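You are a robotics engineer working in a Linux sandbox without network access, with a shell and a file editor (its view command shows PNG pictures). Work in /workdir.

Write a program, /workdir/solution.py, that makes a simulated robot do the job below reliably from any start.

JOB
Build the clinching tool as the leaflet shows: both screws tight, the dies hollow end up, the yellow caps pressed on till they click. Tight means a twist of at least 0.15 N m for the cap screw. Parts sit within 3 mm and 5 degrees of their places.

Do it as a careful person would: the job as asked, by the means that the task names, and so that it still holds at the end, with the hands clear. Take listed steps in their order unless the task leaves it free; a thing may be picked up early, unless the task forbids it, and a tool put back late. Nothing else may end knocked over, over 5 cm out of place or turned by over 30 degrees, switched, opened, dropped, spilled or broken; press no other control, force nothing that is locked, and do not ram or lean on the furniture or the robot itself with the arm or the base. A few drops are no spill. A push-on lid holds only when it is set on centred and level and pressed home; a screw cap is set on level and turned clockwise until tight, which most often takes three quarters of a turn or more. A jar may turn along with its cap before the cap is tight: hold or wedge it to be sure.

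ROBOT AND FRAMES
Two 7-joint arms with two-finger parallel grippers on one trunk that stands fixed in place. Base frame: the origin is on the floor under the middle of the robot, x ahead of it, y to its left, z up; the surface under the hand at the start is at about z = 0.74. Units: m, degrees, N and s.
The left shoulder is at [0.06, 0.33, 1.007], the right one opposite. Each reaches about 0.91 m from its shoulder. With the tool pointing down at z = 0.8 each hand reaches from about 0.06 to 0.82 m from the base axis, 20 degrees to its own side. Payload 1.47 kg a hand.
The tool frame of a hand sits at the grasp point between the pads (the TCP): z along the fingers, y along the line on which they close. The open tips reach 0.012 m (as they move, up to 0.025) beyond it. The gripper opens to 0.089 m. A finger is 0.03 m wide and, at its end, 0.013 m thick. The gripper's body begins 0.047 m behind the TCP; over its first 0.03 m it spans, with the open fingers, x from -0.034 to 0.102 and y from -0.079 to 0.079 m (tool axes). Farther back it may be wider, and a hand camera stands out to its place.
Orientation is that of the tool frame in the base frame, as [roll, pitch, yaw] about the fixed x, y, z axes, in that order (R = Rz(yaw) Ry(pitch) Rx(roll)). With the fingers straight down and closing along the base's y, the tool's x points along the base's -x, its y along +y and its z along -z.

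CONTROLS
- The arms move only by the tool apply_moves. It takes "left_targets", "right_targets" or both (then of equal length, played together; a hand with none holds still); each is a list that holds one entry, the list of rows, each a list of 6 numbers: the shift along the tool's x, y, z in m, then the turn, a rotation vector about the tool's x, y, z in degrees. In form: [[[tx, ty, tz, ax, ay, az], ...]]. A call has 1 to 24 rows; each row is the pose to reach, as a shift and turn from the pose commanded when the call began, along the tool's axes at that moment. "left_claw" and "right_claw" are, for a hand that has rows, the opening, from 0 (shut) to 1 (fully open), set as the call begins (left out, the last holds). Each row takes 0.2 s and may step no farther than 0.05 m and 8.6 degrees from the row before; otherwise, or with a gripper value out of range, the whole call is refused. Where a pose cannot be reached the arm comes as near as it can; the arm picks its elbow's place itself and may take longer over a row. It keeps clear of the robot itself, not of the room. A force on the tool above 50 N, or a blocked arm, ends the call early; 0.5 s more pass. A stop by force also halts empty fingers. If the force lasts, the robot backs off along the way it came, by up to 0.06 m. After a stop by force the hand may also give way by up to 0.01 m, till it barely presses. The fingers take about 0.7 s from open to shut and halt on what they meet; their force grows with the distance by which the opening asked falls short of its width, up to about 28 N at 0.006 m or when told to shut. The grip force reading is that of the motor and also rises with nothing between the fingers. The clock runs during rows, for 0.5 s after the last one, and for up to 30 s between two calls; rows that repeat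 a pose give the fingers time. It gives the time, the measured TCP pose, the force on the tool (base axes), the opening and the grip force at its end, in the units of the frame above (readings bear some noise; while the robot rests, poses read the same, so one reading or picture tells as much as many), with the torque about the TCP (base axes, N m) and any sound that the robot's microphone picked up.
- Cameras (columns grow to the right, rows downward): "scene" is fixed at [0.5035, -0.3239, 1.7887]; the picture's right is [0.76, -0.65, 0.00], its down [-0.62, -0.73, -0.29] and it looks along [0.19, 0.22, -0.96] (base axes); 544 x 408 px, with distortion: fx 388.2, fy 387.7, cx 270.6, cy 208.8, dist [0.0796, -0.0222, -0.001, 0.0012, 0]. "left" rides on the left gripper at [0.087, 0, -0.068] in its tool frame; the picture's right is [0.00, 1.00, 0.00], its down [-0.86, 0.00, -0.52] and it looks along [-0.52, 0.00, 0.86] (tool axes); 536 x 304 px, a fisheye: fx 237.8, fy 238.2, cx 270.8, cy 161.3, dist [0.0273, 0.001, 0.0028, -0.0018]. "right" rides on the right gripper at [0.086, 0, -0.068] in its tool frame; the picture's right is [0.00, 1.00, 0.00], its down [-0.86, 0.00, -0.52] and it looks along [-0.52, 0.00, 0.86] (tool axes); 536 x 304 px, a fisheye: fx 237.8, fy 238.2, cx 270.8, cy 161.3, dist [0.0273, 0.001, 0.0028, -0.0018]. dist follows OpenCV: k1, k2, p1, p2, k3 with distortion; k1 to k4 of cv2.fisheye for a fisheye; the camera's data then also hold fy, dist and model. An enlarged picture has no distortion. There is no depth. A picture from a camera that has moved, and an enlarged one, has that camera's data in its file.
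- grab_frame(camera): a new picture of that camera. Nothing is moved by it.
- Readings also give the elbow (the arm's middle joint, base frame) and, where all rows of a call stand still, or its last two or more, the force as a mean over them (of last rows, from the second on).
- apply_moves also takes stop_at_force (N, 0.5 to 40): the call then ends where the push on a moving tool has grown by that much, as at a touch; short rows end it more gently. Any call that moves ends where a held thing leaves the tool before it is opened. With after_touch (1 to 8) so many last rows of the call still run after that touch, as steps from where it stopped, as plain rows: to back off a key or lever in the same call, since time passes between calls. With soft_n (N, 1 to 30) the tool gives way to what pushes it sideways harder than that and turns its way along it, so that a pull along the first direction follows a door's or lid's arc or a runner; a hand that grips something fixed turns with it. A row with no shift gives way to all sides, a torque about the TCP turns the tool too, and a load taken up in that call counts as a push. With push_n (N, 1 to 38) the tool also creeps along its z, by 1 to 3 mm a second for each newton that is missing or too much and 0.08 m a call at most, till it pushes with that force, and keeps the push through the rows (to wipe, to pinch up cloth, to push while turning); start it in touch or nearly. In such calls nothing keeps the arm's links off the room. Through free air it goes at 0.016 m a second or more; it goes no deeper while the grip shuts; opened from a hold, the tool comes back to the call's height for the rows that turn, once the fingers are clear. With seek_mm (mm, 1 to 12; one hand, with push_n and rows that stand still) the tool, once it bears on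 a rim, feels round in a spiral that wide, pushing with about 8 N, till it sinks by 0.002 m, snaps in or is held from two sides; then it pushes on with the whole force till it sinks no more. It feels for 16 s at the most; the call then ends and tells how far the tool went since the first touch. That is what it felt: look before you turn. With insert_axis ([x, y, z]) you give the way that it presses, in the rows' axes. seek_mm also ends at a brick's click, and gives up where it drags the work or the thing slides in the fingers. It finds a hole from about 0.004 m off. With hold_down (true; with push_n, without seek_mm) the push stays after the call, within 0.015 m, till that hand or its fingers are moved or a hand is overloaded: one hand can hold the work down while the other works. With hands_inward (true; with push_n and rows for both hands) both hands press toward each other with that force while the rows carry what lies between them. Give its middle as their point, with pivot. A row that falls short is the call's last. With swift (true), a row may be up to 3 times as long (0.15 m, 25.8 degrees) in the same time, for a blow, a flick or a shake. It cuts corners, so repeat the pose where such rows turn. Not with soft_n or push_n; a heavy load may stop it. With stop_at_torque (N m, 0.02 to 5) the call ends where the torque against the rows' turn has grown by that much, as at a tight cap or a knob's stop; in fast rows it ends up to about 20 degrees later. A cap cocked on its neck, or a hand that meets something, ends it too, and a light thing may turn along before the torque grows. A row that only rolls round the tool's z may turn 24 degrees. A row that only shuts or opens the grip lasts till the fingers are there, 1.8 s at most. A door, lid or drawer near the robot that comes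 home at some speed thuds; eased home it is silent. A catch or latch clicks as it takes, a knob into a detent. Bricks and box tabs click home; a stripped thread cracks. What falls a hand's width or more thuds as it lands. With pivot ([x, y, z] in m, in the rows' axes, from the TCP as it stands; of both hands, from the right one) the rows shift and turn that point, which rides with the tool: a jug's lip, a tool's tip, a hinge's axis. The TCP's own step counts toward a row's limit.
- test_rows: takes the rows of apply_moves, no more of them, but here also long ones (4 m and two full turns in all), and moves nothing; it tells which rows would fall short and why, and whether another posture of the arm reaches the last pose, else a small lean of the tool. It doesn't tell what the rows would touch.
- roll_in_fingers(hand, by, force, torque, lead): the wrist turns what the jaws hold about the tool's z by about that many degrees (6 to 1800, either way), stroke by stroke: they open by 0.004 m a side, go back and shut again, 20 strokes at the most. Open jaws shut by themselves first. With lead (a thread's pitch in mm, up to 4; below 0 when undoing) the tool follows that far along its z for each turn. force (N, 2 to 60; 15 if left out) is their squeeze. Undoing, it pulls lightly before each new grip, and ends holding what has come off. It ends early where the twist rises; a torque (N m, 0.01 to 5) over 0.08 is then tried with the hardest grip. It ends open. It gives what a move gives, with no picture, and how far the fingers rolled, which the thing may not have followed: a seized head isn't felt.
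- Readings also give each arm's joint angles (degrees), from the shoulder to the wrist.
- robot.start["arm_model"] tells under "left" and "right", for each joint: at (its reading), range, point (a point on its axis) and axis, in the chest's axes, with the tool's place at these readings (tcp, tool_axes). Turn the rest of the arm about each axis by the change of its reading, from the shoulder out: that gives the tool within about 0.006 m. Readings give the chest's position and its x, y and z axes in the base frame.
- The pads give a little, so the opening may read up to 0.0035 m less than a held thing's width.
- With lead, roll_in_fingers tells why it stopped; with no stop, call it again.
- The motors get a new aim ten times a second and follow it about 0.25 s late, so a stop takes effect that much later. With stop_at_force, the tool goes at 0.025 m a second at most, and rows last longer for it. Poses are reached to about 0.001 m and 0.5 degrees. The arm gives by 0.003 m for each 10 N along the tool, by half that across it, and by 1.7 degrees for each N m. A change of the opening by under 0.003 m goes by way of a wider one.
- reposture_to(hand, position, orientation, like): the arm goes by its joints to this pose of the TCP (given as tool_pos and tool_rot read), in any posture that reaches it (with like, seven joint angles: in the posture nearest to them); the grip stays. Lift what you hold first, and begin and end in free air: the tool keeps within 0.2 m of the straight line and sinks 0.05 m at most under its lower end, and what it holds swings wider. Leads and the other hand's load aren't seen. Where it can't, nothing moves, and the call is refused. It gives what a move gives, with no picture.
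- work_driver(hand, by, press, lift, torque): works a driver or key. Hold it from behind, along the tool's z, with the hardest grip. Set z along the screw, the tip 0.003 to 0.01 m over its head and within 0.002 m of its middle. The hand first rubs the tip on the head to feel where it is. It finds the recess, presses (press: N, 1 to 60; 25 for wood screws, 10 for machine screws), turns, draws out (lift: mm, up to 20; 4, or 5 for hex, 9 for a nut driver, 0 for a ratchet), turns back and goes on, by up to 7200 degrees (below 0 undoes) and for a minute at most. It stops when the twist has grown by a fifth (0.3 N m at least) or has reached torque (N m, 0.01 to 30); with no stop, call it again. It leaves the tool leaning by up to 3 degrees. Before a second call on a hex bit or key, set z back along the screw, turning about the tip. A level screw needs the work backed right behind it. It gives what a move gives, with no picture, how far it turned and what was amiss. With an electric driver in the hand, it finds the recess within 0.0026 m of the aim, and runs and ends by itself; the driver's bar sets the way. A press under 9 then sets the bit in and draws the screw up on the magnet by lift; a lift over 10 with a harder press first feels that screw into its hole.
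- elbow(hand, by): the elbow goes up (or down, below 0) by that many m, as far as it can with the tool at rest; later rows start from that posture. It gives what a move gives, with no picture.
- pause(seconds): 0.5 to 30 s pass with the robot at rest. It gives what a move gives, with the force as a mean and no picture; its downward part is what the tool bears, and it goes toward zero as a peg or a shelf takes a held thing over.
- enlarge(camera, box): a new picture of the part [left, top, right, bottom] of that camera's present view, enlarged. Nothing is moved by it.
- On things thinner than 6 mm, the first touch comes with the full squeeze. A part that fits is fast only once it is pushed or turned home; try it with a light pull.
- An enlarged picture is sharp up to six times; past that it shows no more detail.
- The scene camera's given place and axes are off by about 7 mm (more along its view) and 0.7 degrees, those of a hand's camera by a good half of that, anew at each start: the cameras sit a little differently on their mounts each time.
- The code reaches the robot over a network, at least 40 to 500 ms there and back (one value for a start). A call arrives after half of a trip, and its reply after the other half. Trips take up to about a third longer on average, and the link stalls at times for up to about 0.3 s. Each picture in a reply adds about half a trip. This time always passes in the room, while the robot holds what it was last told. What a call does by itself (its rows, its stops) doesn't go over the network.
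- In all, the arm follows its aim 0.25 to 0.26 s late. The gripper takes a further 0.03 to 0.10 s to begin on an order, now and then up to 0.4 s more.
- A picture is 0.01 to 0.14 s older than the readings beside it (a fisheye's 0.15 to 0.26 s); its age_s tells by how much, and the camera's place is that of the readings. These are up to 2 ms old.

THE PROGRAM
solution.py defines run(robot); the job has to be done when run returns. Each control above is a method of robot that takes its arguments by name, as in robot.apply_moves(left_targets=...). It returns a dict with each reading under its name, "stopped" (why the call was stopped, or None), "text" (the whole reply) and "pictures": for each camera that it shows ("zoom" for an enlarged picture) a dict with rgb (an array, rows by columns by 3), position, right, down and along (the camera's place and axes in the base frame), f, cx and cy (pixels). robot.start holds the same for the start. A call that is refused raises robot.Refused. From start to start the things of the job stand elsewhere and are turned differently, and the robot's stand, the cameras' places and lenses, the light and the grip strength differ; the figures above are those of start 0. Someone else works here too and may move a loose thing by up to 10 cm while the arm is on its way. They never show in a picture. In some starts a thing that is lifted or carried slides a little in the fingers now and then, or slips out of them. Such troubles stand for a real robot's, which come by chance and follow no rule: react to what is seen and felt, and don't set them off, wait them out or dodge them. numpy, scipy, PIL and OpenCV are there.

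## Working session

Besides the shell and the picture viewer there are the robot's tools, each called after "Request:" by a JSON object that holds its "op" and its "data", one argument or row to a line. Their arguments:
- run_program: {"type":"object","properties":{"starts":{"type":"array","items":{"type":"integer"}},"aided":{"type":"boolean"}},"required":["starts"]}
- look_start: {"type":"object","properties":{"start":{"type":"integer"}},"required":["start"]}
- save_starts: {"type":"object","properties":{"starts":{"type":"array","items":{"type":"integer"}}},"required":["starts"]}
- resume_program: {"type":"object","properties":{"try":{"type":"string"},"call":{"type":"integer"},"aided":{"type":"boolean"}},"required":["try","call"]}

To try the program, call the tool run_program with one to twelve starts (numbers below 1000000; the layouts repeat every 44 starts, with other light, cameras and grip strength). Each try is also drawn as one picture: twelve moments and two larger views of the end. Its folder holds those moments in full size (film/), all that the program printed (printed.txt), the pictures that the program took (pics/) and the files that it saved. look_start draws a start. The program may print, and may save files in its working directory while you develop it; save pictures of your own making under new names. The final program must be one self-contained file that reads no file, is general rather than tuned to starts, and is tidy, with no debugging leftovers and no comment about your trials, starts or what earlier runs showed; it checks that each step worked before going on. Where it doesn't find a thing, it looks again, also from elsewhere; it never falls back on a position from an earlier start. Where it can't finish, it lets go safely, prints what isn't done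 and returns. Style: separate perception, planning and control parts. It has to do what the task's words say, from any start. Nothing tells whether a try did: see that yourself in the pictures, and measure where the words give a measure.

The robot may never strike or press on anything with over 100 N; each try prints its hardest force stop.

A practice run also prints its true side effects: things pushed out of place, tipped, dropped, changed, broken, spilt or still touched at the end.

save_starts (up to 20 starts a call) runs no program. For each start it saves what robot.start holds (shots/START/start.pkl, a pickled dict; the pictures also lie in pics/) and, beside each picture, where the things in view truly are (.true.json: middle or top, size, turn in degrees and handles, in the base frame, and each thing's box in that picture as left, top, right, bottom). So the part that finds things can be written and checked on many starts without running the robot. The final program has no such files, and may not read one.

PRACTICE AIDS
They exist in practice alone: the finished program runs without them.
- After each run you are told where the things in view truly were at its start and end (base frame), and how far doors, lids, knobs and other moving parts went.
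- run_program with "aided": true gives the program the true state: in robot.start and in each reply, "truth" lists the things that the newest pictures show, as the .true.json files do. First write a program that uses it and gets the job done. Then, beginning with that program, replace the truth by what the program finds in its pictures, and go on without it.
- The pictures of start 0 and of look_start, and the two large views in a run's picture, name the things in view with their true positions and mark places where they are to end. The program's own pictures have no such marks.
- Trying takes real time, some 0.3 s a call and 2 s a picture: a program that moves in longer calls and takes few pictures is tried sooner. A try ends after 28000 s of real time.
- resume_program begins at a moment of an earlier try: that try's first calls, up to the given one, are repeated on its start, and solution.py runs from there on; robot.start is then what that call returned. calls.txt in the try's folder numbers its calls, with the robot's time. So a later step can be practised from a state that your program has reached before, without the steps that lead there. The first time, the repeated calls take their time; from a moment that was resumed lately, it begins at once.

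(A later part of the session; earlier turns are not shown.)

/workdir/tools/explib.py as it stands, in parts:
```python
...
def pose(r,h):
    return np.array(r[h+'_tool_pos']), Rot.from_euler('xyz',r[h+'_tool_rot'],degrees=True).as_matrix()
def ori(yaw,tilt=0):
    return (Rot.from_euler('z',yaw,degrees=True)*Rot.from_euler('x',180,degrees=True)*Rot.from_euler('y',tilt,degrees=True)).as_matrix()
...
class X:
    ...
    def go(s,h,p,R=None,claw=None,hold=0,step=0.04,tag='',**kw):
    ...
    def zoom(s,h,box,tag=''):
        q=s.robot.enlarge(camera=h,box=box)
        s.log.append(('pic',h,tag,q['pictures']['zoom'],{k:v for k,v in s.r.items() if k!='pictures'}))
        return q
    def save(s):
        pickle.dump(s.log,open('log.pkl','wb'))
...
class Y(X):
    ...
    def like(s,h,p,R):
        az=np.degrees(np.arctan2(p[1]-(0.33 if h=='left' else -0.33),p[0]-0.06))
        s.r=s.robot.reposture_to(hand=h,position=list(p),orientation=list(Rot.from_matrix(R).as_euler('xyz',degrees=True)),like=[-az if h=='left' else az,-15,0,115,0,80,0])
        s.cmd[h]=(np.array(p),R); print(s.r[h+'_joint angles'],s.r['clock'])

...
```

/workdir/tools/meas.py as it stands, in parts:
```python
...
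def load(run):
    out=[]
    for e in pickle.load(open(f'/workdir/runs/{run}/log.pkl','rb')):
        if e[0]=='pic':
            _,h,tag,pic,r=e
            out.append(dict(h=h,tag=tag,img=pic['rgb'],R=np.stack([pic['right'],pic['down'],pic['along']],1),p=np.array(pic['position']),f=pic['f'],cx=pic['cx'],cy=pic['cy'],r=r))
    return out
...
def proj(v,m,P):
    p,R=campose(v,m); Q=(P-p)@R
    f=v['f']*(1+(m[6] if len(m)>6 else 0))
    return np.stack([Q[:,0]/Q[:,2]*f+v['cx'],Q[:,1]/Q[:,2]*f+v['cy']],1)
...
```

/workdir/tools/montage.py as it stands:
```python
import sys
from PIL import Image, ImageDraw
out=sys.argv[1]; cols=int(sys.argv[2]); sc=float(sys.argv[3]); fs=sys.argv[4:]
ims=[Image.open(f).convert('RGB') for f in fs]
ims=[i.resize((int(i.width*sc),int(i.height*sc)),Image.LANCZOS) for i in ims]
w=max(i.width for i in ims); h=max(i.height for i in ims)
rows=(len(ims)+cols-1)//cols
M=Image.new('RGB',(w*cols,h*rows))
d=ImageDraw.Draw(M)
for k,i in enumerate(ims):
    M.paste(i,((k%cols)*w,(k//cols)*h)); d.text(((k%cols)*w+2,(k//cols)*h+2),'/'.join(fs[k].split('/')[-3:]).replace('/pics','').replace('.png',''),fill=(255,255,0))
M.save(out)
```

View /workdir/tmp/a.png

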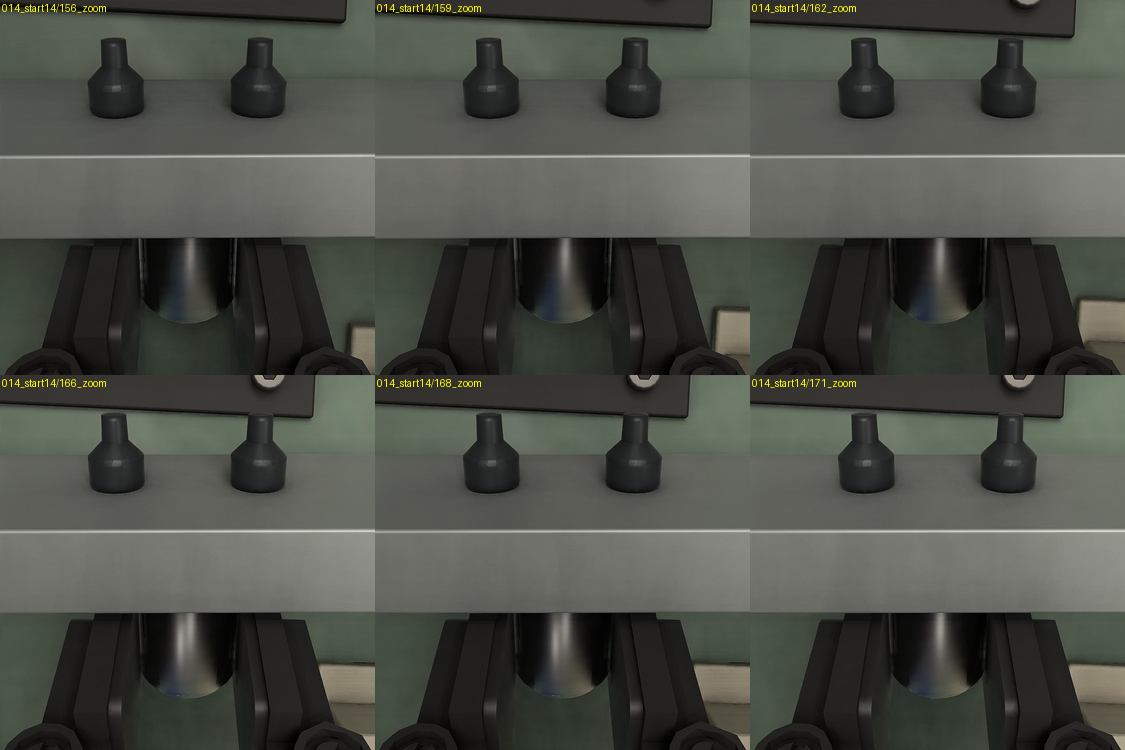

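```bash
cd /workdir; python - <<'E'
import sys; sys.path.insert(0,'tools')
from meas import *
from explib import pose
V=load('005_start14')
ims=[]
for i in (40,41,42,43,44,46):
    v=V[i]; o='left' if v['h']=='right' else 'right'
    p,R=pose(v['r'],o); g=v['r'][o+'_finger_gap']; im=v['img'][...,::-1].copy()
    print(i,v['tag'],v['h'],g,((v['p']-p)@R).round(3),v['f'])
    t=0.012+np.sqrt(0.055**2-(g/2-0.0089)**2)-0.042
    B=[((-.015,g/2,t-.04),(.015,g/2+.007,t)),((-.015,g/2,t-.06),(.015,g/2+.02,t-.018)),((-.018,0,-.06),(.018,g/2+.04,t-.04)),((-.038,-.06,-.15),(.038,.06,-.06)),((.06,-.022,-.11),(.115,.022,-.047))]
    for lo,hi in B:
        C=np.array([[x,y,z] for x in (lo[0],hi[0]) for y in (lo[1],hi[1]) for z in (lo[2],hi[2])])
        uv=proj(v,np.zeros(6),C@R.T+p)
        for a in range(8):
            for b in (1,2,4):
                if not a&b: cv2.line(im,tuple(uv[a].round().astype(int)),tuple(uv[a|b].round().astype(int)),(0,255,255),1)
    ims.append((255*(im/255.)**0.6).astype(np.uint8))
cv2.imwrite('tmp/a.png',np.vstack([np.hstack(ims[:3]),np.hstack(ims[3:])]))
import pickle
st=pickle.load(open('shots/14/start.pkl','rb')); print(st.keys()); print(st['arm_model']['left']); print({k:v for k,v in st['pictures']['left'].items() if k!='rgb'})
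E
```

```text
40 gripside right 0.0889 [ 0.04   0.407 -0.121] 446.5
41 gripside right 0.0176 [ 0.04   0.407 -0.12 ] 446.5
42 gripfront right 0.0176 [-0.408  0.04  -0.121] 446.5
43 gripfront right 0.0001 [-0.408  0.04  -0.121] 446.5
44 gripfront right 0.0309 [-0.408  0.04  -0.121] 446.5
46 gripfront right 0.067 [-0.408  0.04  -0.121] 446.5
dict_keys(['stopped', 'text', 'clock', 'left_tool_pos', 'left_tool_rot', 'left_wrist_force', 'left_ft_torque', 'left_finger_gap', 'left_grasp_force', 'left_joint angles', 'left_elbow', 'right_tool_pos', 'right_tool_rot', 'right_wrist_force', 'right_ft_torque', 'right_finger_gap', 'right_grasp_force', 'right_joint angles', 'right_elbow', 'chest position', 'chest axes', 'pictures', 'arm_model'])
{'at': [48.57, -10.92, -19.85, 113.03, -3.78, 77.3, -150.13], 'range': [[-175.0, 175.0], [-116.0, 118.0], [-175.0, 175.0], [-3.0, 181.0], [-175.0, 175.0], [-95.0, 178.0], [-175.0, 175.0]], 'point': [[0.06, 0.33, 0.0], [0.06, 0.33, 0.0], [0.0233, 0.3716, 0.2877], [0.0687, 0.3471, 0.297], [0.3757, 0.1766, 0.2971], [0.3757, 0.1766, 0.2971], [0.4416, 0.1387, 0.2001]], 'axis': [[0.0, 0.0, -1.0], [0.7497, 0.6617, 0.0], [0.1254, -0.1421, -0.9819], [0.4846, 0.8724, -0.0644], [-0.8458, 0.486, 0.22], [0.4982, 0.8671, 0.0], [0.0002, -0.0001, 1.0]], 'slides': [False, False, False, False, False, False, False], 'tcp': [0.4415, 0.1387, 0.0503], 'tool_axes': [[-1.0, 0.0002, 0.0002], [0.0002, 1.0, 0.0001], [-0.0002, 0.0001, -1.0]]}
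{'position': array([0.3562, 0.1385, 1.1253]), 'right': array([-0.0006,  1.    ,  0.0016]), 'down': array([ 0.8566, -0.0003,  0.516 ]), 'along': array([ 0.516 ,  0.0016, -0.8566]), 'f': 237.8, 'cx': 270.8, 'cy': 161.3, 'fy': 238.2, 'dist': array([ 0.0273,  0.001 ,  0.0028, -0.0018]), 'model': 'fisheye', 'age_s': 0.211}
```

View /workdir/tmp/a.png

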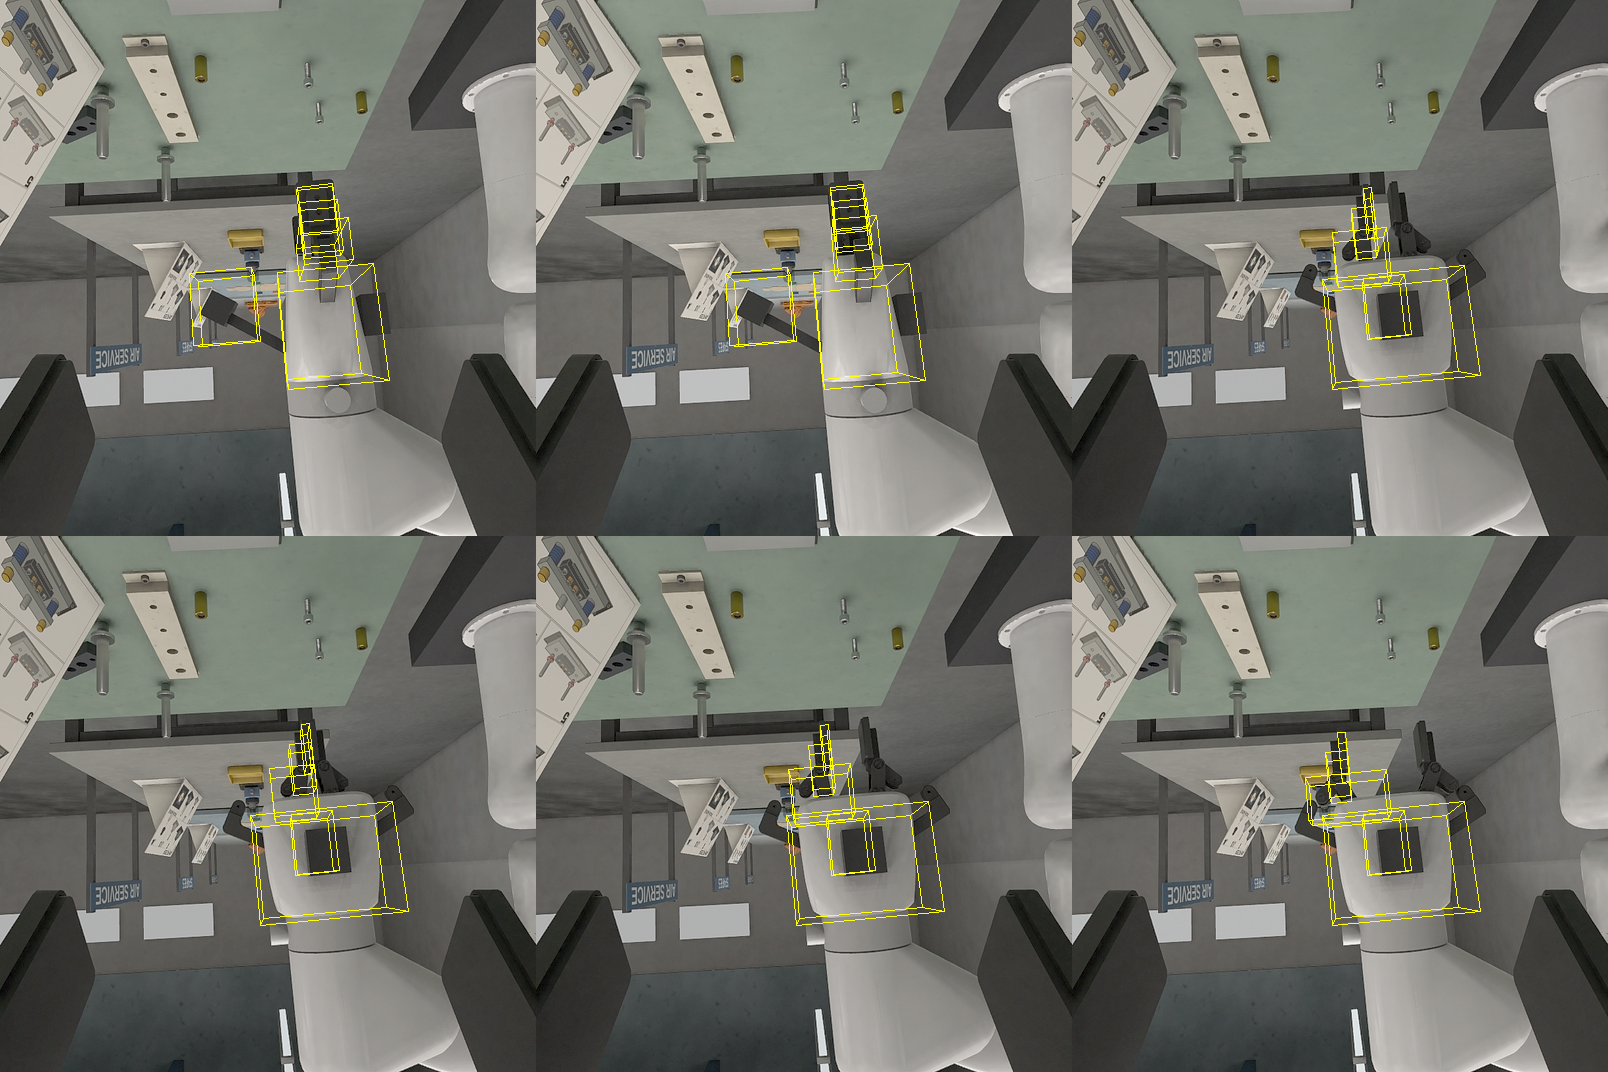

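```bash
cd /workdir; python - <<'E'
import sys; sys.path.insert(0,'tools')
from meas import *
from explib import pose
V=load('005_start14')
ims=[]
for i in (41,43,44,46):
    v=V[i]; o='left'
    p,R=pose(v['r'],o); g=v['r'][o+'_finger_gap']
    a=np.arange(-0.1,0.125 if i==41 else 0.1,0.00045); z=np.arange(-0.30,0.04,0.00045); A,Z=np.meshgrid(a,z)
    P=np.stack([A,0*A,Z],-1) if i==41 else np.stack([0*A,A,Z],-1)
    uv=proj(v,np.array([0,0,0,0,-0.0,0]),P.reshape(-1,3)@R.T+p).reshape(*A.shape,2).astype(np.float32)
    im=cv2.remap(v['img'][...,::-1],uv[...,0]+3,uv[...,1],cv2.INTER_CUBIC); im=(255*(im/255.)**0.5).astype(np.uint8).copy()
    for k in range(-10,13,2):
        u=int((k*0.01+0.1)/0.00045); cv2.line(im,(u,0),(u,999),(0,160,255) if k else (0,0,255),1)
    for k in range(-30,4,2):
        u=int((k*0.01+0.3)/0.00045); cv2.line(im,(0,u),(999,u),(0,160,255) if k else (0,0,255),1); cv2.putText(im,str(k),(0,u),0,0.4,(0,0,0))
    ims.append(im)
cv2.imwrite('tmp/a.png',np.hstack(ims))
E
```

```text
(no output)
```

View /workdir/tmp/a.png

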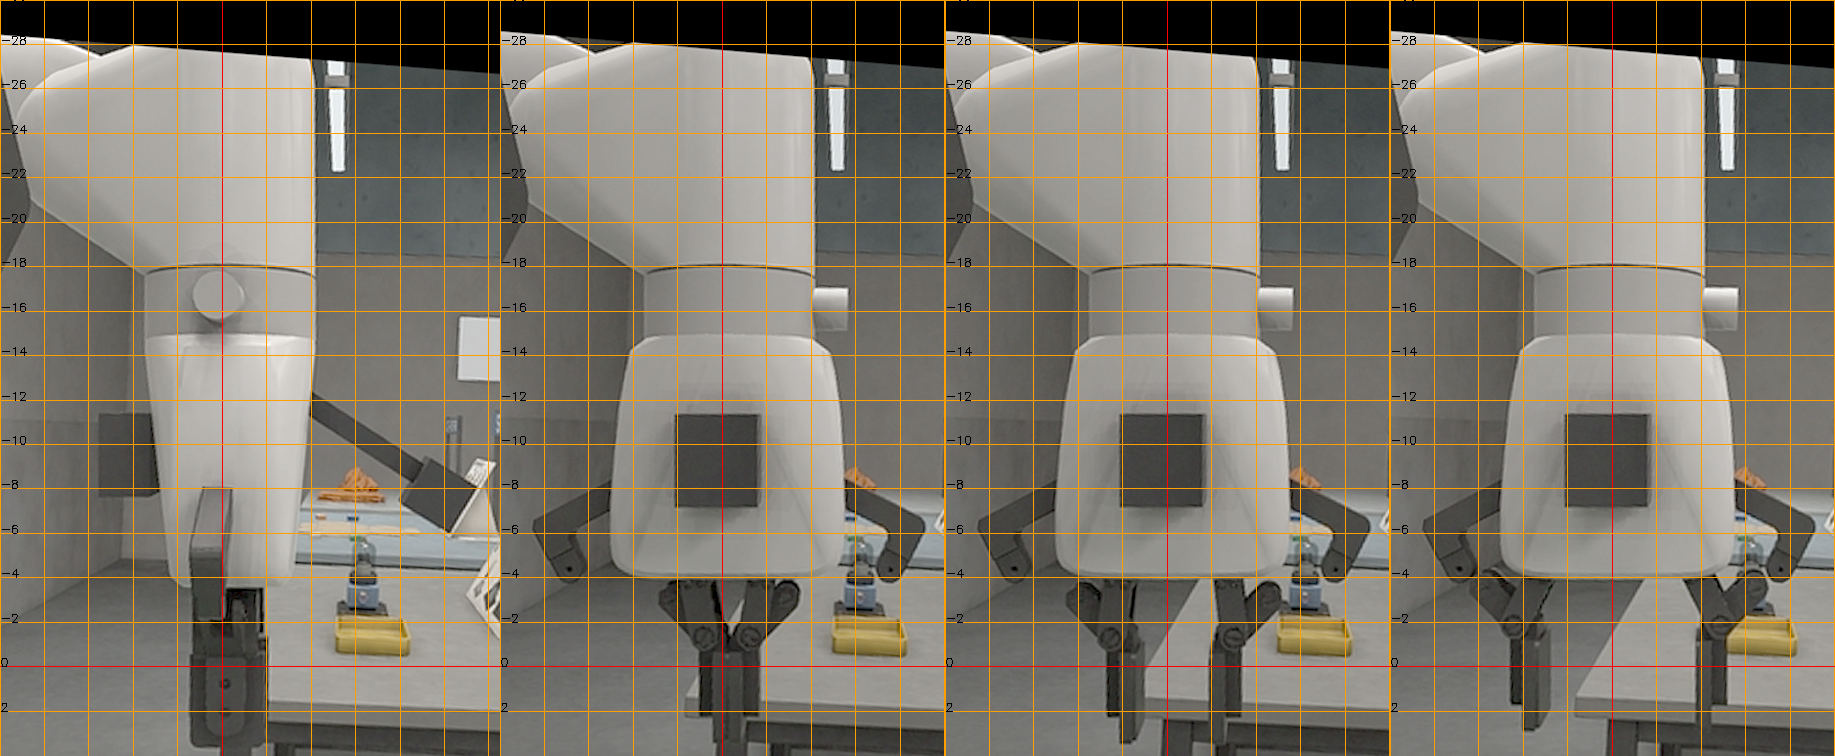

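```bash
cd /workdir; cp tools/explib.py solution.py; cat >> solution.py <<'E'
def run(robot):
    x=Y(robot); x.quiet=True
    for h,s in (('left',1),('right',-1)):
        p=x.cmd[h][0]; x.go(h,[p[0],p[1],max(p[2],1.1)])
    for h,s in (('left',1),('right',-1)):
        x.like(h,[0.42,0.42*s,1.14],ori(14*s,10))
    x.zoom('scene',[68,0,476,408],'scene')
    for h,s in (('left',1),('right',-1)):
        x.go(h,[0.48,0.17*s,1.16],ori(-20*s,40),hold=2,claw=1)
        x.zoom(h,[70,0,470,304],'over'); x.zoom(h,[130,0,410,280],'over2')
        x.go(h,[0.42,0.42*s,1.14],ori(14*s,10))
    x.save()
E
```

```text
(no output)
```

Request:
{"op": "run_program", "data": {
  "starts": [0,1,2,3,5,6,7,9,12,13,17,19]
}}

```text
start 0: the program ran to its end; ended at 21 s after 13 calls; force stops 0; side effects: none; picture: runs/015_start0/film.png
truly, at the start (base frame, m): die block middle [0.709, 0.284, 0.749], turned -107.0 degrees; clinch die middle [0.575, 0.173, 0.755], turned -177.0 degrees; guide pillar middle [0.598, 0.07, 0.792], turned 39.0 degrees; die spring middle [0.598, -0.274, 0.762], turned 130.0 degrees; clinch die middle [0.603, -0.035, 0.755], turned -15.0 degrees; guide pillar middle [0.6, 0.272, 0.792], turned 131.0 degrees; die spring middle [0.592, -0.166, 0.762], turned -144.0 degrees; punch plate middle [0.847, -0.218, 0.77], turned 67.0 degrees; cap screw middle [0.889, 0.193, 0.756], turned -172.0 degrees; stop cap middle [0.637, -0.33, 0.75], turned -5.0 degrees; cap screw middle [0.765, 0.029, 0.756], turned -69.0 degrees; stop cap middle [0.588, -0.502, 0.75], turned 59.0 degrees; t-handle hex key middle [0.69, -0.532, 0.811], turned -90.0 degrees
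truly, at the end (base frame, m): die block middle [0.709, 0.284, 0.749], turned -107.0 degrees; clinch die middle [0.575, 0.173, 0.755], turned -177.0 degrees; guide pillar middle [0.598, 0.07, 0.792], turned 39.0 degrees; die spring middle [0.598, -0.274, 0.762], turned 130.0 degrees; clinch die middle [0.603, -0.035, 0.755], turned -15.0 degrees; guide pillar middle [0.6, 0.272, 0.792], turned 131.0 degrees; die spring middle [0.592, -0.166, 0.762], turned -144.0 degrees; punch plate middle [0.847, -0.218, 0.77], turned 67.0 degrees; cap screw middle [0.889, 0.193, 0.756], turned -172.0 degrees; stop cap middle [0.637, -0.33, 0.75], turned -5.0 degrees; cap screw middle [0.765, 0.029, 0.756], turned -69.0 degrees; stop cap middle [0.588, -0.502, 0.75], turned 59.0 degrees; t-handle hex key middle [0.69, -0.532, 0.811], turned -90.0 degrees
[-12.2, -27.5, -1.3, 117.4, -0.7, 80.2, 0.7] 5.5
[-12.7, -27.5, -1.0, 117.2, -0.6, 80.2, 0.6] 9.5

start 1: the program ran to its end; ended at 22 s after 13 calls; force stops 0; side effects: none; picture: runs/015_start1/film.png
truly, at the start (base frame, m): die block middle [0.391, 0.36, 0.749], turned -110.0 degrees; clinch die middle [0.37, 0.567, 0.755], turned -67.0 degrees; guide pillar middle [0.66, 0.236, 0.792], turned -176.0 degrees; die spring middle [0.6, 0.101, 0.762], turned 161.0 degrees; clinch die middle [0.692, 0.339, 0.755], turned 44.0 degrees; guide pillar middle [0.345, 0.157, 0.792], turned 43.0 degrees; die spring middle [0.5, -0.223, 0.762], turned 141.0 degrees; punch plate middle [0.455, -0.042, 0.776], turned -58.0 degrees; cap screw middle [0.6, 0.404, 0.755], turned -58.0 degrees; stop cap middle [0.344, 0.049, 0.75], turned -41.0 degrees; cap screw middle [0.503, 0.362, 0.756], turned -83.0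 degrees; stop cap middle [0.337, -0.031, 0.75], turned 90.0 degrees; t-handle hex key middle [0.44, -0.282, 0.811], turned -90.0 degrees
truly, at the end (base frame, m): die block middle [0.391, 0.36, 0.749], turned -110.0 degrees; clinch die middle [0.37, 0.567, 0.755], turned -67.0 degrees; guide pillar middle [0.66, 0.236, 0.792], turned -176.0 degrees; die spring middle [0.6, 0.101, 0.762], turned 161.0 degrees; clinch die middle [0.692, 0.339, 0.755], turned 44.0 degrees; guide pillar middle [0.345, 0.157, 0.792], turned 43.0 degrees; die spring middle [0.5, -0.223, 0.762], turned 141.0 degrees; punch plate middle [0.455, -0.042, 0.776], turned -58.0 degrees; cap screw middle [0.6, 0.404, 0.755], turned -58.0 degrees; stop cap middle [0.344, 0.049, 0.75], turned -41.0 degrees; cap screw middle [0.503, 0.362, 0.756], turned -83.0 degrees; stop cap middle [0.337, -0.031, 0.75], turned 90.0 degrees; t-handle hex key middle [0.44, -0.282, 0.811], turned -90.0 degrees
[-13.4, -27.6, -0.5, 117.4, -0.1, 80.2, 0.0] 6.6
[-12.9, -27.5, -0.8, 117.3, -0.4, 80.3, 0.4] 10.3

start 2: the program ran to its end; ended at 20 s after 13 calls; force stops 0; side effects: none; picture: runs/015_start2/film.png
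truly, at the start (base frame, m): die block middle [0.742, 0.144, 0.749], turned 66.0 degrees; clinch die middle [0.478, 0.127, 0.755], turned -79.0 degrees; guide pillar middle [0.47, 0.332, 0.792], turned -138.0 degrees; die spring middle [0.445, -0.066, 0.762], turned -10.0 degrees; clinch die middle [0.885, 0.371, 0.755], turned -98.0 degrees; guide pillar middle [0.556, 0.236, 0.792], turned 135.0 degrees; die spring middle [0.477, -0.19, 0.762], turned -19.0 degrees; punch plate middle [0.75, -0.257, 0.782], turned 95.0 degrees; cap screw middle [0.769, 0.253, 0.756], turned -7.0 degrees; stop cap middle [0.758, 0.032, 0.75], turned -34.0 degrees; cap screw middle [0.783, 0.323, 0.756], turned -88.0 degrees; stop cap middle [0.736, -0.072, 0.75], turned -151.0 degrees; t-handle hex key middle [0.59, -0.332, 0.811], turned -90.0 degrees
truly, at the end (base frame, m): die block middle [0.742, 0.144, 0.749], turned 66.0 degrees; clinch die middle [0.478, 0.127, 0.755], turned -79.0 degrees; guide pillar middle [0.47, 0.332, 0.792], turned -138.0 degrees; die spring middle [0.445, -0.066, 0.762], turned -10.0 degrees; clinch die middle [0.885, 0.371, 0.755], turned -98.0 degrees; guide pillar middle [0.556, 0.236, 0.792], turned 135.0 degrees; die spring middle [0.477, -0.19, 0.762], turned -19.0 degrees; punch plate middle [0.75, -0.257, 0.782], turned 95.0 degrees; cap screw middle [0.769, 0.253, 0.756], turned -7.0 degrees; stop cap middle [0.758, 0.032, 0.75], turned -34.0 degrees; cap screw middle [0.783, 0.323, 0.756], turned -88.0 degrees; stop cap middle [0.736, -0.072, 0.75], turned -151.0 degrees; t-handle hex key middle [0.59, -0.332, 0.811], turned -90.0 degrees
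[-12.6, -27.4, -1.1, 117.2, -0.5, 80.4, 0.3] 5.8
[-12.5, -27.4, -1.0, 117.2, -0.8, 80.3, 0.7] 9.3

start 3: the program ran to its end; ended at 20 s after 13 calls; force stops 0; side effects: none; picture: runs/015_start3/film.png
truly, at the start (base frame, m): die block middle [0.715, 0.24, 0.749], turned -83.0 degrees; clinch die middle [0.477, 0.375, 0.755], turned -169.0 degrees; guide pillar middle [0.647, 0.542, 0.792], turned 141.0 degrees; die spring middle [0.433, -0.194, 0.762], turned 114.0 degrees; clinch die middle [0.498, 0.246, 0.755], turned -124.0 degrees; guide pillar middle [0.373, 0.29, 0.792], turned -133.0 degrees; die spring middle [0.712, -0.136, 0.762], turned 91.0 degrees; punch plate middle [0.59, -0.134, 0.782], turned 90.0 degrees; cap screw middle [0.337, 0.085, 0.756], turned 8.0 degrees; stop cap middle [0.747, 0.095, 0.75], turned 11.0 degrees; cap screw middle [0.642, -0.015, 0.756], turned 107.0 degrees; stop cap middle [0.41, -0.131, 0.75], turned -20.0 degrees; t-handle hex key middle [0.49, -0.332, 0.811], turned -90.0 degrees
truly, at the end (base frame, m): die block middle [0.715, 0.24, 0.749], turned -83.0 degrees; clinch die middle [0.477, 0.375, 0.755], turned -169.0 degrees; guide pillar middle [0.647, 0.542, 0.792], turned 141.0 degrees; die spring middle [0.433, -0.194, 0.762], turned 114.0 degrees; clinch die middle [0.498, 0.246, 0.755], turned -124.0 degrees; guide pillar middle [0.373, 0.29, 0.792], turned -133.0 degrees; die spring middle [0.712, -0.136, 0.762], turned 91.0 degrees; punch plate middle [0.59, -0.134, 0.782], turned 90.0 degrees; cap screw middle [0.337, 0.085, 0.756], turned 8.0 degrees; stop cap middle [0.747, 0.095, 0.75], turned 11.0 degrees; cap screw middle [0.642, -0.015, 0.756], turned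 107.0 degrees; stop cap middle [0.41, -0.131, 0.75], turned -20.0 degrees; t-handle hex key middle [0.49, -0.332, 0.811], turned -90.0 degrees
[-11.9, -27.5, -1.5, 117.4, -0.8, 80.2, 0.9] 5.8
[-13.7, -27.7, -0.2, 117.4, -0.2, 80.2, 0.0] 9.4

start 5: the program ran to its end; ended at 21 s after 13 calls; force stops 0; side effects: none; picture: runs/015_start5/film.png
truly, at the start (base frame, m): die block middle [0.387, 0.239, 0.749], turned 13.0 degrees; clinch die middle [0.262, 0.337, 0.755], turned -39.0 degrees; guide pillar middle [0.566, 0.091, 0.792], turned 91.0 degrees; die spring middle [0.597, -0.121, 0.762], turned 171.0 degrees; clinch die middle [0.326, 0.393, 0.755], turned -76.0 degrees; guide pillar middle [0.54, 0.01, 0.792], turned 158.0 degrees; die spring middle [0.412, -0.212, 0.762], turned -44.0 degrees; punch plate middle [0.287, -0.266, 0.77], turned 64.0 degrees; cap screw middle [0.585, 0.028, 0.756], turned -89.0 degrees; stop cap middle [0.268, -0.027, 0.75], turned -157.0 degrees; cap screw middle [0.255, 0.304, 0.756], turned 86.0 degrees; stop cap middle [0.576, -0.062, 0.75], turned -46.0 degrees; t-handle hex key middle [0.39, -0.382, 0.811], turned -90.0 degrees; leaflet middle [0.758, 0.11, 0.873], turned -81.0 degrees
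truly, at the end (base frame, m): die block middle [0.387, 0.239, 0.749], turned 13.0 degrees; clinch die middle [0.262, 0.337, 0.755], turned -39.0 degrees; guide pillar middle [0.566, 0.091, 0.792], turned 91.0 degrees; die spring middle [0.597, -0.121, 0.762], turned 171.0 degrees; clinch die middle [0.326, 0.393, 0.755], turned -76.0 degrees; guide pillar middle [0.54, 0.01, 0.792], turned 158.0 degrees; die spring middle [0.412, -0.212, 0.762], turned -44.0 degrees; punch plate middle [0.287, -0.266, 0.77], turned 64.0 degrees; cap screw middle [0.585, 0.028, 0.756], turned -89.0 degrees; stop cap middle [0.268, -0.027, 0.75], turned -157.0 degrees; cap screw middle [0.255, 0.304, 0.756], turned 86.0 degrees; stop cap middle [0.576, -0.062, 0.75], turned -46.0 degrees; t-handle hex key middle [0.39, -0.382, 0.811], turned -90.0 degrees
[-12.2, -27.5, -1.4, 117.3, -0.7, 80.2, 0.6] 6.0
[-14.2, -27.5, 0.0, 117.4, 0.2, 80.1, -0.1] 9.7

start 6: the program ran to its end; ended at 21 s after 13 calls; force stops 0; side effects: none; picture: runs/015_start6/film.png
truly, at the start (base frame, m): die block middle [0.286, 0.523, 0.749], turned 167.0 degrees; clinch die middle [0.582, 0.477, 0.755], turned -117.0 degrees; guide pillar middle [0.447, 0.496, 0.792], turned -61.0 degrees; die spring middle [0.263, 0.179, 0.762], turned -89.0 degrees; clinch die middle [0.613, 0.379, 0.755], turned -121.0 degrees; guide pillar middle [0.655, 0.599, 0.792], turned -149.0 degrees; die spring middle [0.505, -0.021, 0.762], turned 163.0 degrees; punch plate middle [0.554, 0.19, 0.77], turned -109.0 degrees; cap screw middle [0.66, 0.416, 0.756], turned 131.0 degrees; stop cap middle [0.365, -0.041, 0.75], turned -166.0 degrees; cap screw middle [0.31, 0.195, 0.756], turned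 63.0 degrees; stop cap middle [0.287, -0.027, 0.75], turned -59.0 degrees; t-handle hex key middle [0.39, -0.232, 0.811], turned -90.0 degrees; leaflet middle [0.799, 0.179, 0.873], turned -88.0 degrees
truly, at the end (base frame, m): die block middle [0.286, 0.523, 0.749], turned 167.0 degrees; clinch die middle [0.582, 0.477, 0.755], turned -117.0 degrees; guide pillar middle [0.447, 0.496, 0.792], turned -61.0 degrees; die spring middle [0.263, 0.179, 0.762], turned -89.0 degrees; clinch die middle [0.613, 0.379, 0.755], turned -121.0 degrees; guide pillar middle [0.655, 0.599, 0.792], turned -149.0 degrees; die spring middle [0.505, -0.021, 0.762], turned 163.0 degrees; punch plate middle [0.554, 0.19, 0.77], turned -109.0 degrees; cap screw middle [0.66, 0.416, 0.756], turned 131.0 degrees; stop cap middle [0.365, -0.041, 0.75], turned -166.0 degrees; cap screw middle [0.31, 0.195, 0.756], turned 63.0 degrees; stop cap middle [0.287, -0.027, 0.75], turned -59.0 degrees; t-handle hex key middle [0.39, -0.232, 0.811], turned -90.0 degrees
[-13.3, -27.5, -0.6, 117.3, -0.3, 80.2, 0.0] 6.0
[-12.4, -27.8, -1.2, 117.5, -0.7, 80.0, 0.8] 9.5

start 7: the program ran to its end; ended at 21 s after 13 calls; force stops 0; side effects: none; picture: runs/015_start7/film.png
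truly, at the start (base frame, m): die block middle [0.442, 0.455, 0.749], turned -39.0 degrees; clinch die middle [0.351, 0.531, 0.755], turned -65.0 degrees; guide pillar middle [0.343, 0.392, 0.792], turned -145.0 degrees; die spring middle [0.452, -0.076, 0.762], turned -34.0 degrees; clinch die middle [0.603, 0.23, 0.755], turned 113.0 degrees; guide pillar middle [0.492, 0.347, 0.792], turned 147.0 degrees; die spring middle [0.368, -0.06, 0.762], turned 86.0 degrees; punch plate middle [0.624, -0.265, 0.766], turned -114.0 degrees; cap screw middle [0.618, 0.356, 0.756], turned -135.0 degrees; stop cap middle [0.487, -0.235, 0.75], turned -126.0 degrees; cap screw middle [0.565, 0.174, 0.756], turned 65.0 degrees; stop cap middle [0.337, -0.11, 0.75], turned -164.0 degrees; t-handle hex key middle [0.44, -0.282, 0.811], turned -90.0 degrees
truly, at the end (base frame, m): die block middle [0.442, 0.455, 0.749], turned -39.0 degrees; clinch die middle [0.351, 0.531, 0.755], turned -65.0 degrees; guide pillar middle [0.343, 0.392, 0.792], turned -145.0 degrees; die spring middle [0.452, -0.076, 0.762], turned -34.0 degrees; clinch die middle [0.603, 0.23, 0.755], turned 113.0 degrees; guide pillar middle [0.492, 0.347, 0.792], turned 147.0 degrees; die spring middle [0.368, -0.06, 0.762], turned 86.0 degrees; punch plate middle [0.624, -0.265, 0.766], turned -114.0 degrees; cap screw middle [0.618, 0.356, 0.756], turned -135.0 degrees; stop cap middle [0.487, -0.235, 0.75], turned -126.0 degrees; cap screw middle [0.565, 0.174, 0.756], turned 65.0 degrees; stop cap middle [0.337, -0.11, 0.75], turned -164.0 degrees; t-handle hex key middle [0.44, -0.282, 0.811], turned -90.0 degrees
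[-13.6, -27.7, -0.4, 117.4, -0.2, 80.2, 0.1] 6.1
[-13.2, -27.6, -0.6, 117.4, -0.4, 80.2, 0.3] 9.9

start 9: the program ran to its end; ended at 23 s after 13 calls; force stops 0; side effects: none; picture: runs/015_start9/film.png
truly, at the start (base frame, m): die block middle [0.403, 0.193, 0.749], turned -6.0 degrees; clinch die middle [0.356, 0.313, 0.755], turned 6.0 degrees; guide pillar middle [0.417, 0.279, 0.792], turned 18.0 degrees; die spring middle [0.659, -0.184, 0.762], turned -115.0 degrees; clinch die middle [0.443, 0.341, 0.755], turned -57.0 degrees; guide pillar middle [0.388, 0.371, 0.792], turned -64.0 degrees; die spring middle [0.37, -0.151, 0.762], turned -51.0 degrees; punch plate middle [0.584, -0.396, 0.766], turned 171.0 degrees; cap screw middle [0.53, 0.24, 0.745], turned 84.0 degrees; stop cap middle [0.383, -0.26, 0.75], turned -139.0 degrees; cap screw middle [0.736, 0.313, 0.756], turned 106.0 degrees; stop cap middle [0.504, -0.212, 0.75], turned 146.0 degrees; t-handle hex key middle [0.44, -0.382, 0.811], turned -90.0 degrees; leaflet middle [0.831, -0.055, 0.873], turned -85.0 degrees
truly, at the end (base frame, m): die block middle [0.403, 0.193, 0.749], turned -6.0 degrees; clinch die middle [0.356, 0.313, 0.755], turned 6.0 degrees; guide pillar middle [0.417, 0.279, 0.792], turned 18.0 degrees; die spring middle [0.659, -0.184, 0.762], turned -115.0 degrees; clinch die middle [0.443, 0.341, 0.755], turned -57.0 degrees; guide pillar middle [0.388, 0.371, 0.792], turned -64.0 degrees; die spring middle [0.37, -0.151, 0.762], turned -51.0 degrees; punch plate middle [0.584, -0.396, 0.766], turned 171.0 degrees; cap screw middle [0.53, 0.24, 0.745], turned 84.0 degrees; stop cap middle [0.383, -0.26, 0.75], turned -139.0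 degrees; cap screw middle [0.736, 0.313, 0.756], turned 106.0 degrees; stop cap middle [0.504, -0.212, 0.75], turned 146.0 degrees; t-handle hex key middle [0.44, -0.382, 0.811], turned -90.0 degrees
[-15.1, -27.5, 0.8, 117.3, 0.5, 80.3, -0.3] 6.1
[-13.4, -27.6, -0.5, 117.3, -0.2, 80.3, 0.3] 9.8

start 12: the program ran to its end; ended at 25 s after 13 calls; force stops 0; side effects: none; picture: runs/015_start12/film.png
truly, at the start (base frame, m): die block middle [0.405, 0.384, 0.749], turned -146.0 degrees; clinch die middle [0.425, 0.581, 0.755], turned 97.0 degrees; guide pillar middle [0.273, 0.301, 0.792], turned -120.0 degrees; die spring middle [0.265, 0.163, 0.762], turned 96.0 degrees; clinch die middle [0.413, 0.518, 0.755], turned 78.0 degrees; guide pillar middle [0.592, 0.133, 0.792], turned -133.0 degrees; die spring middle [0.263, -0.197, 0.762], turned -42.0 degrees; punch plate middle [0.541, -0.093, 0.768], turned 149.0 degrees; cap screw middle [0.734, 0.394, 0.756], turned -162.0 degrees; stop cap middle [0.377, -0.177, 0.75], turned -175.0 degrees; cap screw middle [0.557, 0.38, 0.756], turned 57.0 degrees; stop cap middle [0.532, 0.133, 0.75], turned -174.0 degrees; t-handle hex key middle [0.39, -0.282, 0.811], turned -90.0 degrees
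truly, at the end (base frame, m): die block middle [0.405, 0.384, 0.749], turned -146.0 degrees; clinch die middle [0.425, 0.581, 0.755], turned 97.0 degrees; guide pillar middle [0.273, 0.301, 0.792], turned -120.0 degrees; die spring middle [0.265, 0.163, 0.762], turned 96.0 degrees; clinch die middle [0.413, 0.518, 0.755], turned 78.0 degrees; guide pillar middle [0.592, 0.133, 0.792], turned -133.0 degrees; die spring middle [0.263, -0.197, 0.762], turned -42.0 degrees; punch plate middle [0.541, -0.093, 0.768], turned 149.0 degrees; cap screw middle [0.734, 0.394, 0.756], turned -162.0 degrees; stop cap middle [0.377, -0.177, 0.75], turned -175.0 degrees; cap screw middle [0.557, 0.38, 0.756], turned 57.0 degrees; stop cap middle [0.532, 0.133, 0.75], turned -174.0 degrees; t-handle hex key middle [0.39, -0.282, 0.811], turned -90.0 degrees
[-13.2, -27.3, -0.6, 117.2, -0.4, 80.3, 0.5] 6.6
[-15.0, -27.6, 0.6, 117.4, 0.4, 80.1, -0.7] 10.6

start 13: the program ran to its end; ended at 20 s after 13 calls; force stops 0; side effects: none; picture: runs/015_start13/film.png
truly, at the start (base frame, m): die block middle [0.656, 0.365, 0.749], turned 179.0 degrees; clinch die middle [0.323, 0.293, 0.755], turned 49.0 degrees; guide pillar middle [0.382, 0.335, 0.792], turned -113.0 degrees; die spring middle [0.299, -0.272, 0.762], turned 83.0 degrees; clinch die middle [0.517, 0.118, 0.755], turned -86.0 degrees; guide pillar middle [0.384, 0.455, 0.792], turned 2.0 degrees; die spring middle [0.309, 0.058, 0.762], turned -4.0 degrees; punch plate middle [0.593, -0.169, 0.766], turned 110.0 degrees; cap screw middle [0.502, 0.103, 0.745], turned -94.0 degrees; stop cap middle [0.289, -0.042, 0.75], turned 72.0 degrees; cap screw middle [0.344, 0.096, 0.745],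 turned -57.0 degrees; stop cap middle [0.501, 0.034, 0.75], turned 135.0 degrees; t-handle hex key middle [0.39, -0.332, 0.811], turned -90.0 degrees; leaflet middle [0.801, -0.036, 0.873], turned -88.0 degrees
truly, at the end (base frame, m): die block middle [0.656, 0.365, 0.749], turned 179.0 degrees; clinch die middle [0.323, 0.293, 0.755], turned 49.0 degrees; guide pillar middle [0.382, 0.335, 0.792], turned -113.0 degrees; die spring middle [0.299, -0.272, 0.762], turned 83.0 degrees; clinch die middle [0.517, 0.118, 0.755], turned -86.0 degrees; guide pillar middle [0.384, 0.455, 0.792], turned 2.0 degrees; die spring middle [0.309, 0.058, 0.762], turned -4.0 degrees; punch plate middle [0.593, -0.169, 0.766], turned 110.0 degrees; cap screw middle [0.502, 0.103, 0.745], turned -94.0 degrees; stop cap middle [0.289, -0.042, 0.75], turned 72.0 degrees; cap screw middle [0.344, 0.096, 0.745], turned -57.0 degrees; stop cap middle [0.501, 0.034, 0.75], turned 135.0 degrees; t-handle hex key middle [0.39, -0.332, 0.811], turned -90.0 degrees
[-13.1, -27.3, -0.8, 117.1, -0.3, 80.4, 0.5] 5.6
[-12.2, -27.5, -1.4, 117.2, -0.7, 80.3, 0.5] 9.2

start 17: the program ran to its end; ended at 23 s after 13 calls; force stops 0; side effects: none; picture: runs/015_start17/film.png
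truly, at the start (base frame, m): die block middle [0.296, 0.239, 0.749], turned 83.0 degrees; clinch die middle [0.266, 0.072, 0.755], turned 21.0 degrees; guide pillar middle [0.372, 0.263, 0.792], turned 127.0 degrees; die spring middle [0.599, -0.229, 0.762], turned 28.0 degrees; clinch die middle [0.366, 0.213, 0.755], turned 42.0 degrees; guide pillar middle [0.608, 0.285, 0.792], turned 147.0 degrees; die spring middle [0.631, -0.376, 0.762], turned -167.0 degrees; punch plate middle [0.373, -0.189, 0.76], turned -178.0 degrees; cap screw middle [0.555, 0.134, 0.756], turned -132.0 degrees; stop cap middle [0.52, -0.16, 0.75], turned 23.0 degrees; cap screw middle [0.658, 0.439, 0.756], turned -63.0 degrees; stop cap middle [0.517, 0.063, 0.75], turned -15.0 degrees; t-handle hex key middle [0.39, -0.382, 0.811], turned -90.0 degrees
truly, at the end (base frame, m): die block middle [0.296, 0.239, 0.749], turned 83.0 degrees; clinch die middle [0.266, 0.072, 0.755], turned 21.0 degrees; guide pillar middle [0.372, 0.263, 0.792], turned 127.0 degrees; die spring middle [0.599, -0.229, 0.762], turned 28.0 degrees; clinch die middle [0.366, 0.213, 0.755], turned 42.0 degrees; guide pillar middle [0.608, 0.285, 0.792], turned 147.0 degrees; die spring middle [0.631, -0.376, 0.762], turned -167.0 degrees; punch plate middle [0.373, -0.189, 0.76], turned -178.0 degrees; cap screw middle [0.555, 0.134, 0.756], turned -132.0 degrees; stop cap middle [0.52, -0.16, 0.75], turned 23.0 degrees; cap screw middle [0.658, 0.439, 0.756], turned -63.0 degrees; stop cap middle [0.517, 0.063, 0.75], turned -15.0 degrees; t-handle hex key middle [0.39, -0.382, 0.811], turned -90.0 degrees
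[-12.6, -27.5, -1.1, 117.3, -0.5, 80.3, 0.6] 6.0
[-12.2, -27.3, -1.3, 117.1, -0.7, 80.3, 0.7] 10.2

start 19: the program ran to its end; ended at 19 s after 13 calls; force stops 0; side effects: none; picture: runs/015_start19/film.png
truly, at the start (base frame, m): die block middle [0.543, 0.224, 0.749], turned 4.0 degrees; clinch die middle [0.521, 0.34, 0.755], turned 46.0 degrees; guide pillar middle [0.447, 0.48, 0.792], turned 31.0 degrees; die spring middle [0.558, -0.26, 0.762], turned -112.0 degrees; clinch die middle [0.456, 0.396, 0.755], turned -102.0 degrees; guide pillar middle [0.735, -0.008, 0.792], turned -35.0 degrees; die spring middle [0.483, -0.156, 0.762], turned 2.0 degrees; punch plate middle [0.744, -0.258, 0.766], turned -96.0 degrees; cap screw middle [0.687, 0.098, 0.756], turned 48.0 degrees; stop cap middle [0.39, 0.055, 0.75], turned -168.0 degrees; cap screw middle [0.44, 0.343, 0.756], turned -139.0 degrees; stop cap middle [0.427, -0.115, 0.75], turned -140.0 degrees; t-handle hex key middle [0.54, -0.382, 0.811], turned -90.0 degrees
truly, at the end (base frame, m): die block middle [0.543, 0.224, 0.749], turned 4.0 degrees; clinch die middle [0.521, 0.34, 0.755], turned 46.0 degrees; guide pillar middle [0.447, 0.48, 0.792], turned 31.0 degrees; die spring middle [0.558, -0.26, 0.762], turned -112.0 degrees; clinch die middle [0.456, 0.396, 0.755], turned -102.0 degrees; guide pillar middle [0.735, -0.008, 0.792], turned -35.0 degrees; die spring middle [0.483, -0.156, 0.762], turned 2.0 degrees; punch plate middle [0.744, -0.258, 0.766], turned -96.0 degrees; cap screw middle [0.687, 0.098, 0.756], turned 48.0 degrees; stop cap middle [0.39, 0.055, 0.75], turned -168.0 degrees; cap screw middle [0.44, 0.343, 0.756], turned -139.0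 degrees; stop cap middle [0.427, -0.115, 0.75], turned -140.0 degrees; t-handle hex key middle [0.54, -0.382, 0.811], turned -90.0 degrees
[-12.9, -27.7, -0.8, 117.5, -0.4, 80.0, 0.3] 5.7
[-12.8, -27.6, -0.9, 117.3, -0.5, 80.1, 0.6] 9.2
```

```bash
cd /workdir; ls runs | tail -12 | tr '\n' ' '
```

```text
015_start0 015_start1 015_start12 015_start13 015_start17 015_start19 015_start2 015_start3 015_start5 015_start6 015_start7 015_start9 
```

```bash
cd /workdir; ls runs/015_start0/pics | grep png | tr '\n' ' '; stat -c '%y %n' runs/015_*/log.pkl | cut -c12-19,36- | sort | tr '\n' ' '; python tools/montage.py tmp/a.png 6 0.6 $(for s in 0 1 5 9 12 17; do ls runs/015_start$s/pics/*zoom.png | sed -n '1p;2p;4p'; done)
```

```text
000_left.png 000_right.png 000_scene.png 006_zoom.png 009_zoom.png 010_zoom.png 014_zoom.png 015_zoom.png 08:11:07 runs/015_start0/log.pkl 08:11:07 runs/015_start2/log.pkl 08:11:09 runs/015_start17/log.pkl 08:11:11 runs/015_start12/log.pkl 08:11:34 runs/015_start9/log.pkl 08:11:36 runs/015_start13/log.pkl 08:11:37 runs/015_start7/log.pkl 08:11:40 runs/015_start1/log.pkl 08:11:57 runs/015_start3/log.pkl 08:11:59 runs/015_start6/log.pkl 08:12:02 runs/015_start19/log.pkl 08:12:02 runs/015_start5/log.pkl 
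```

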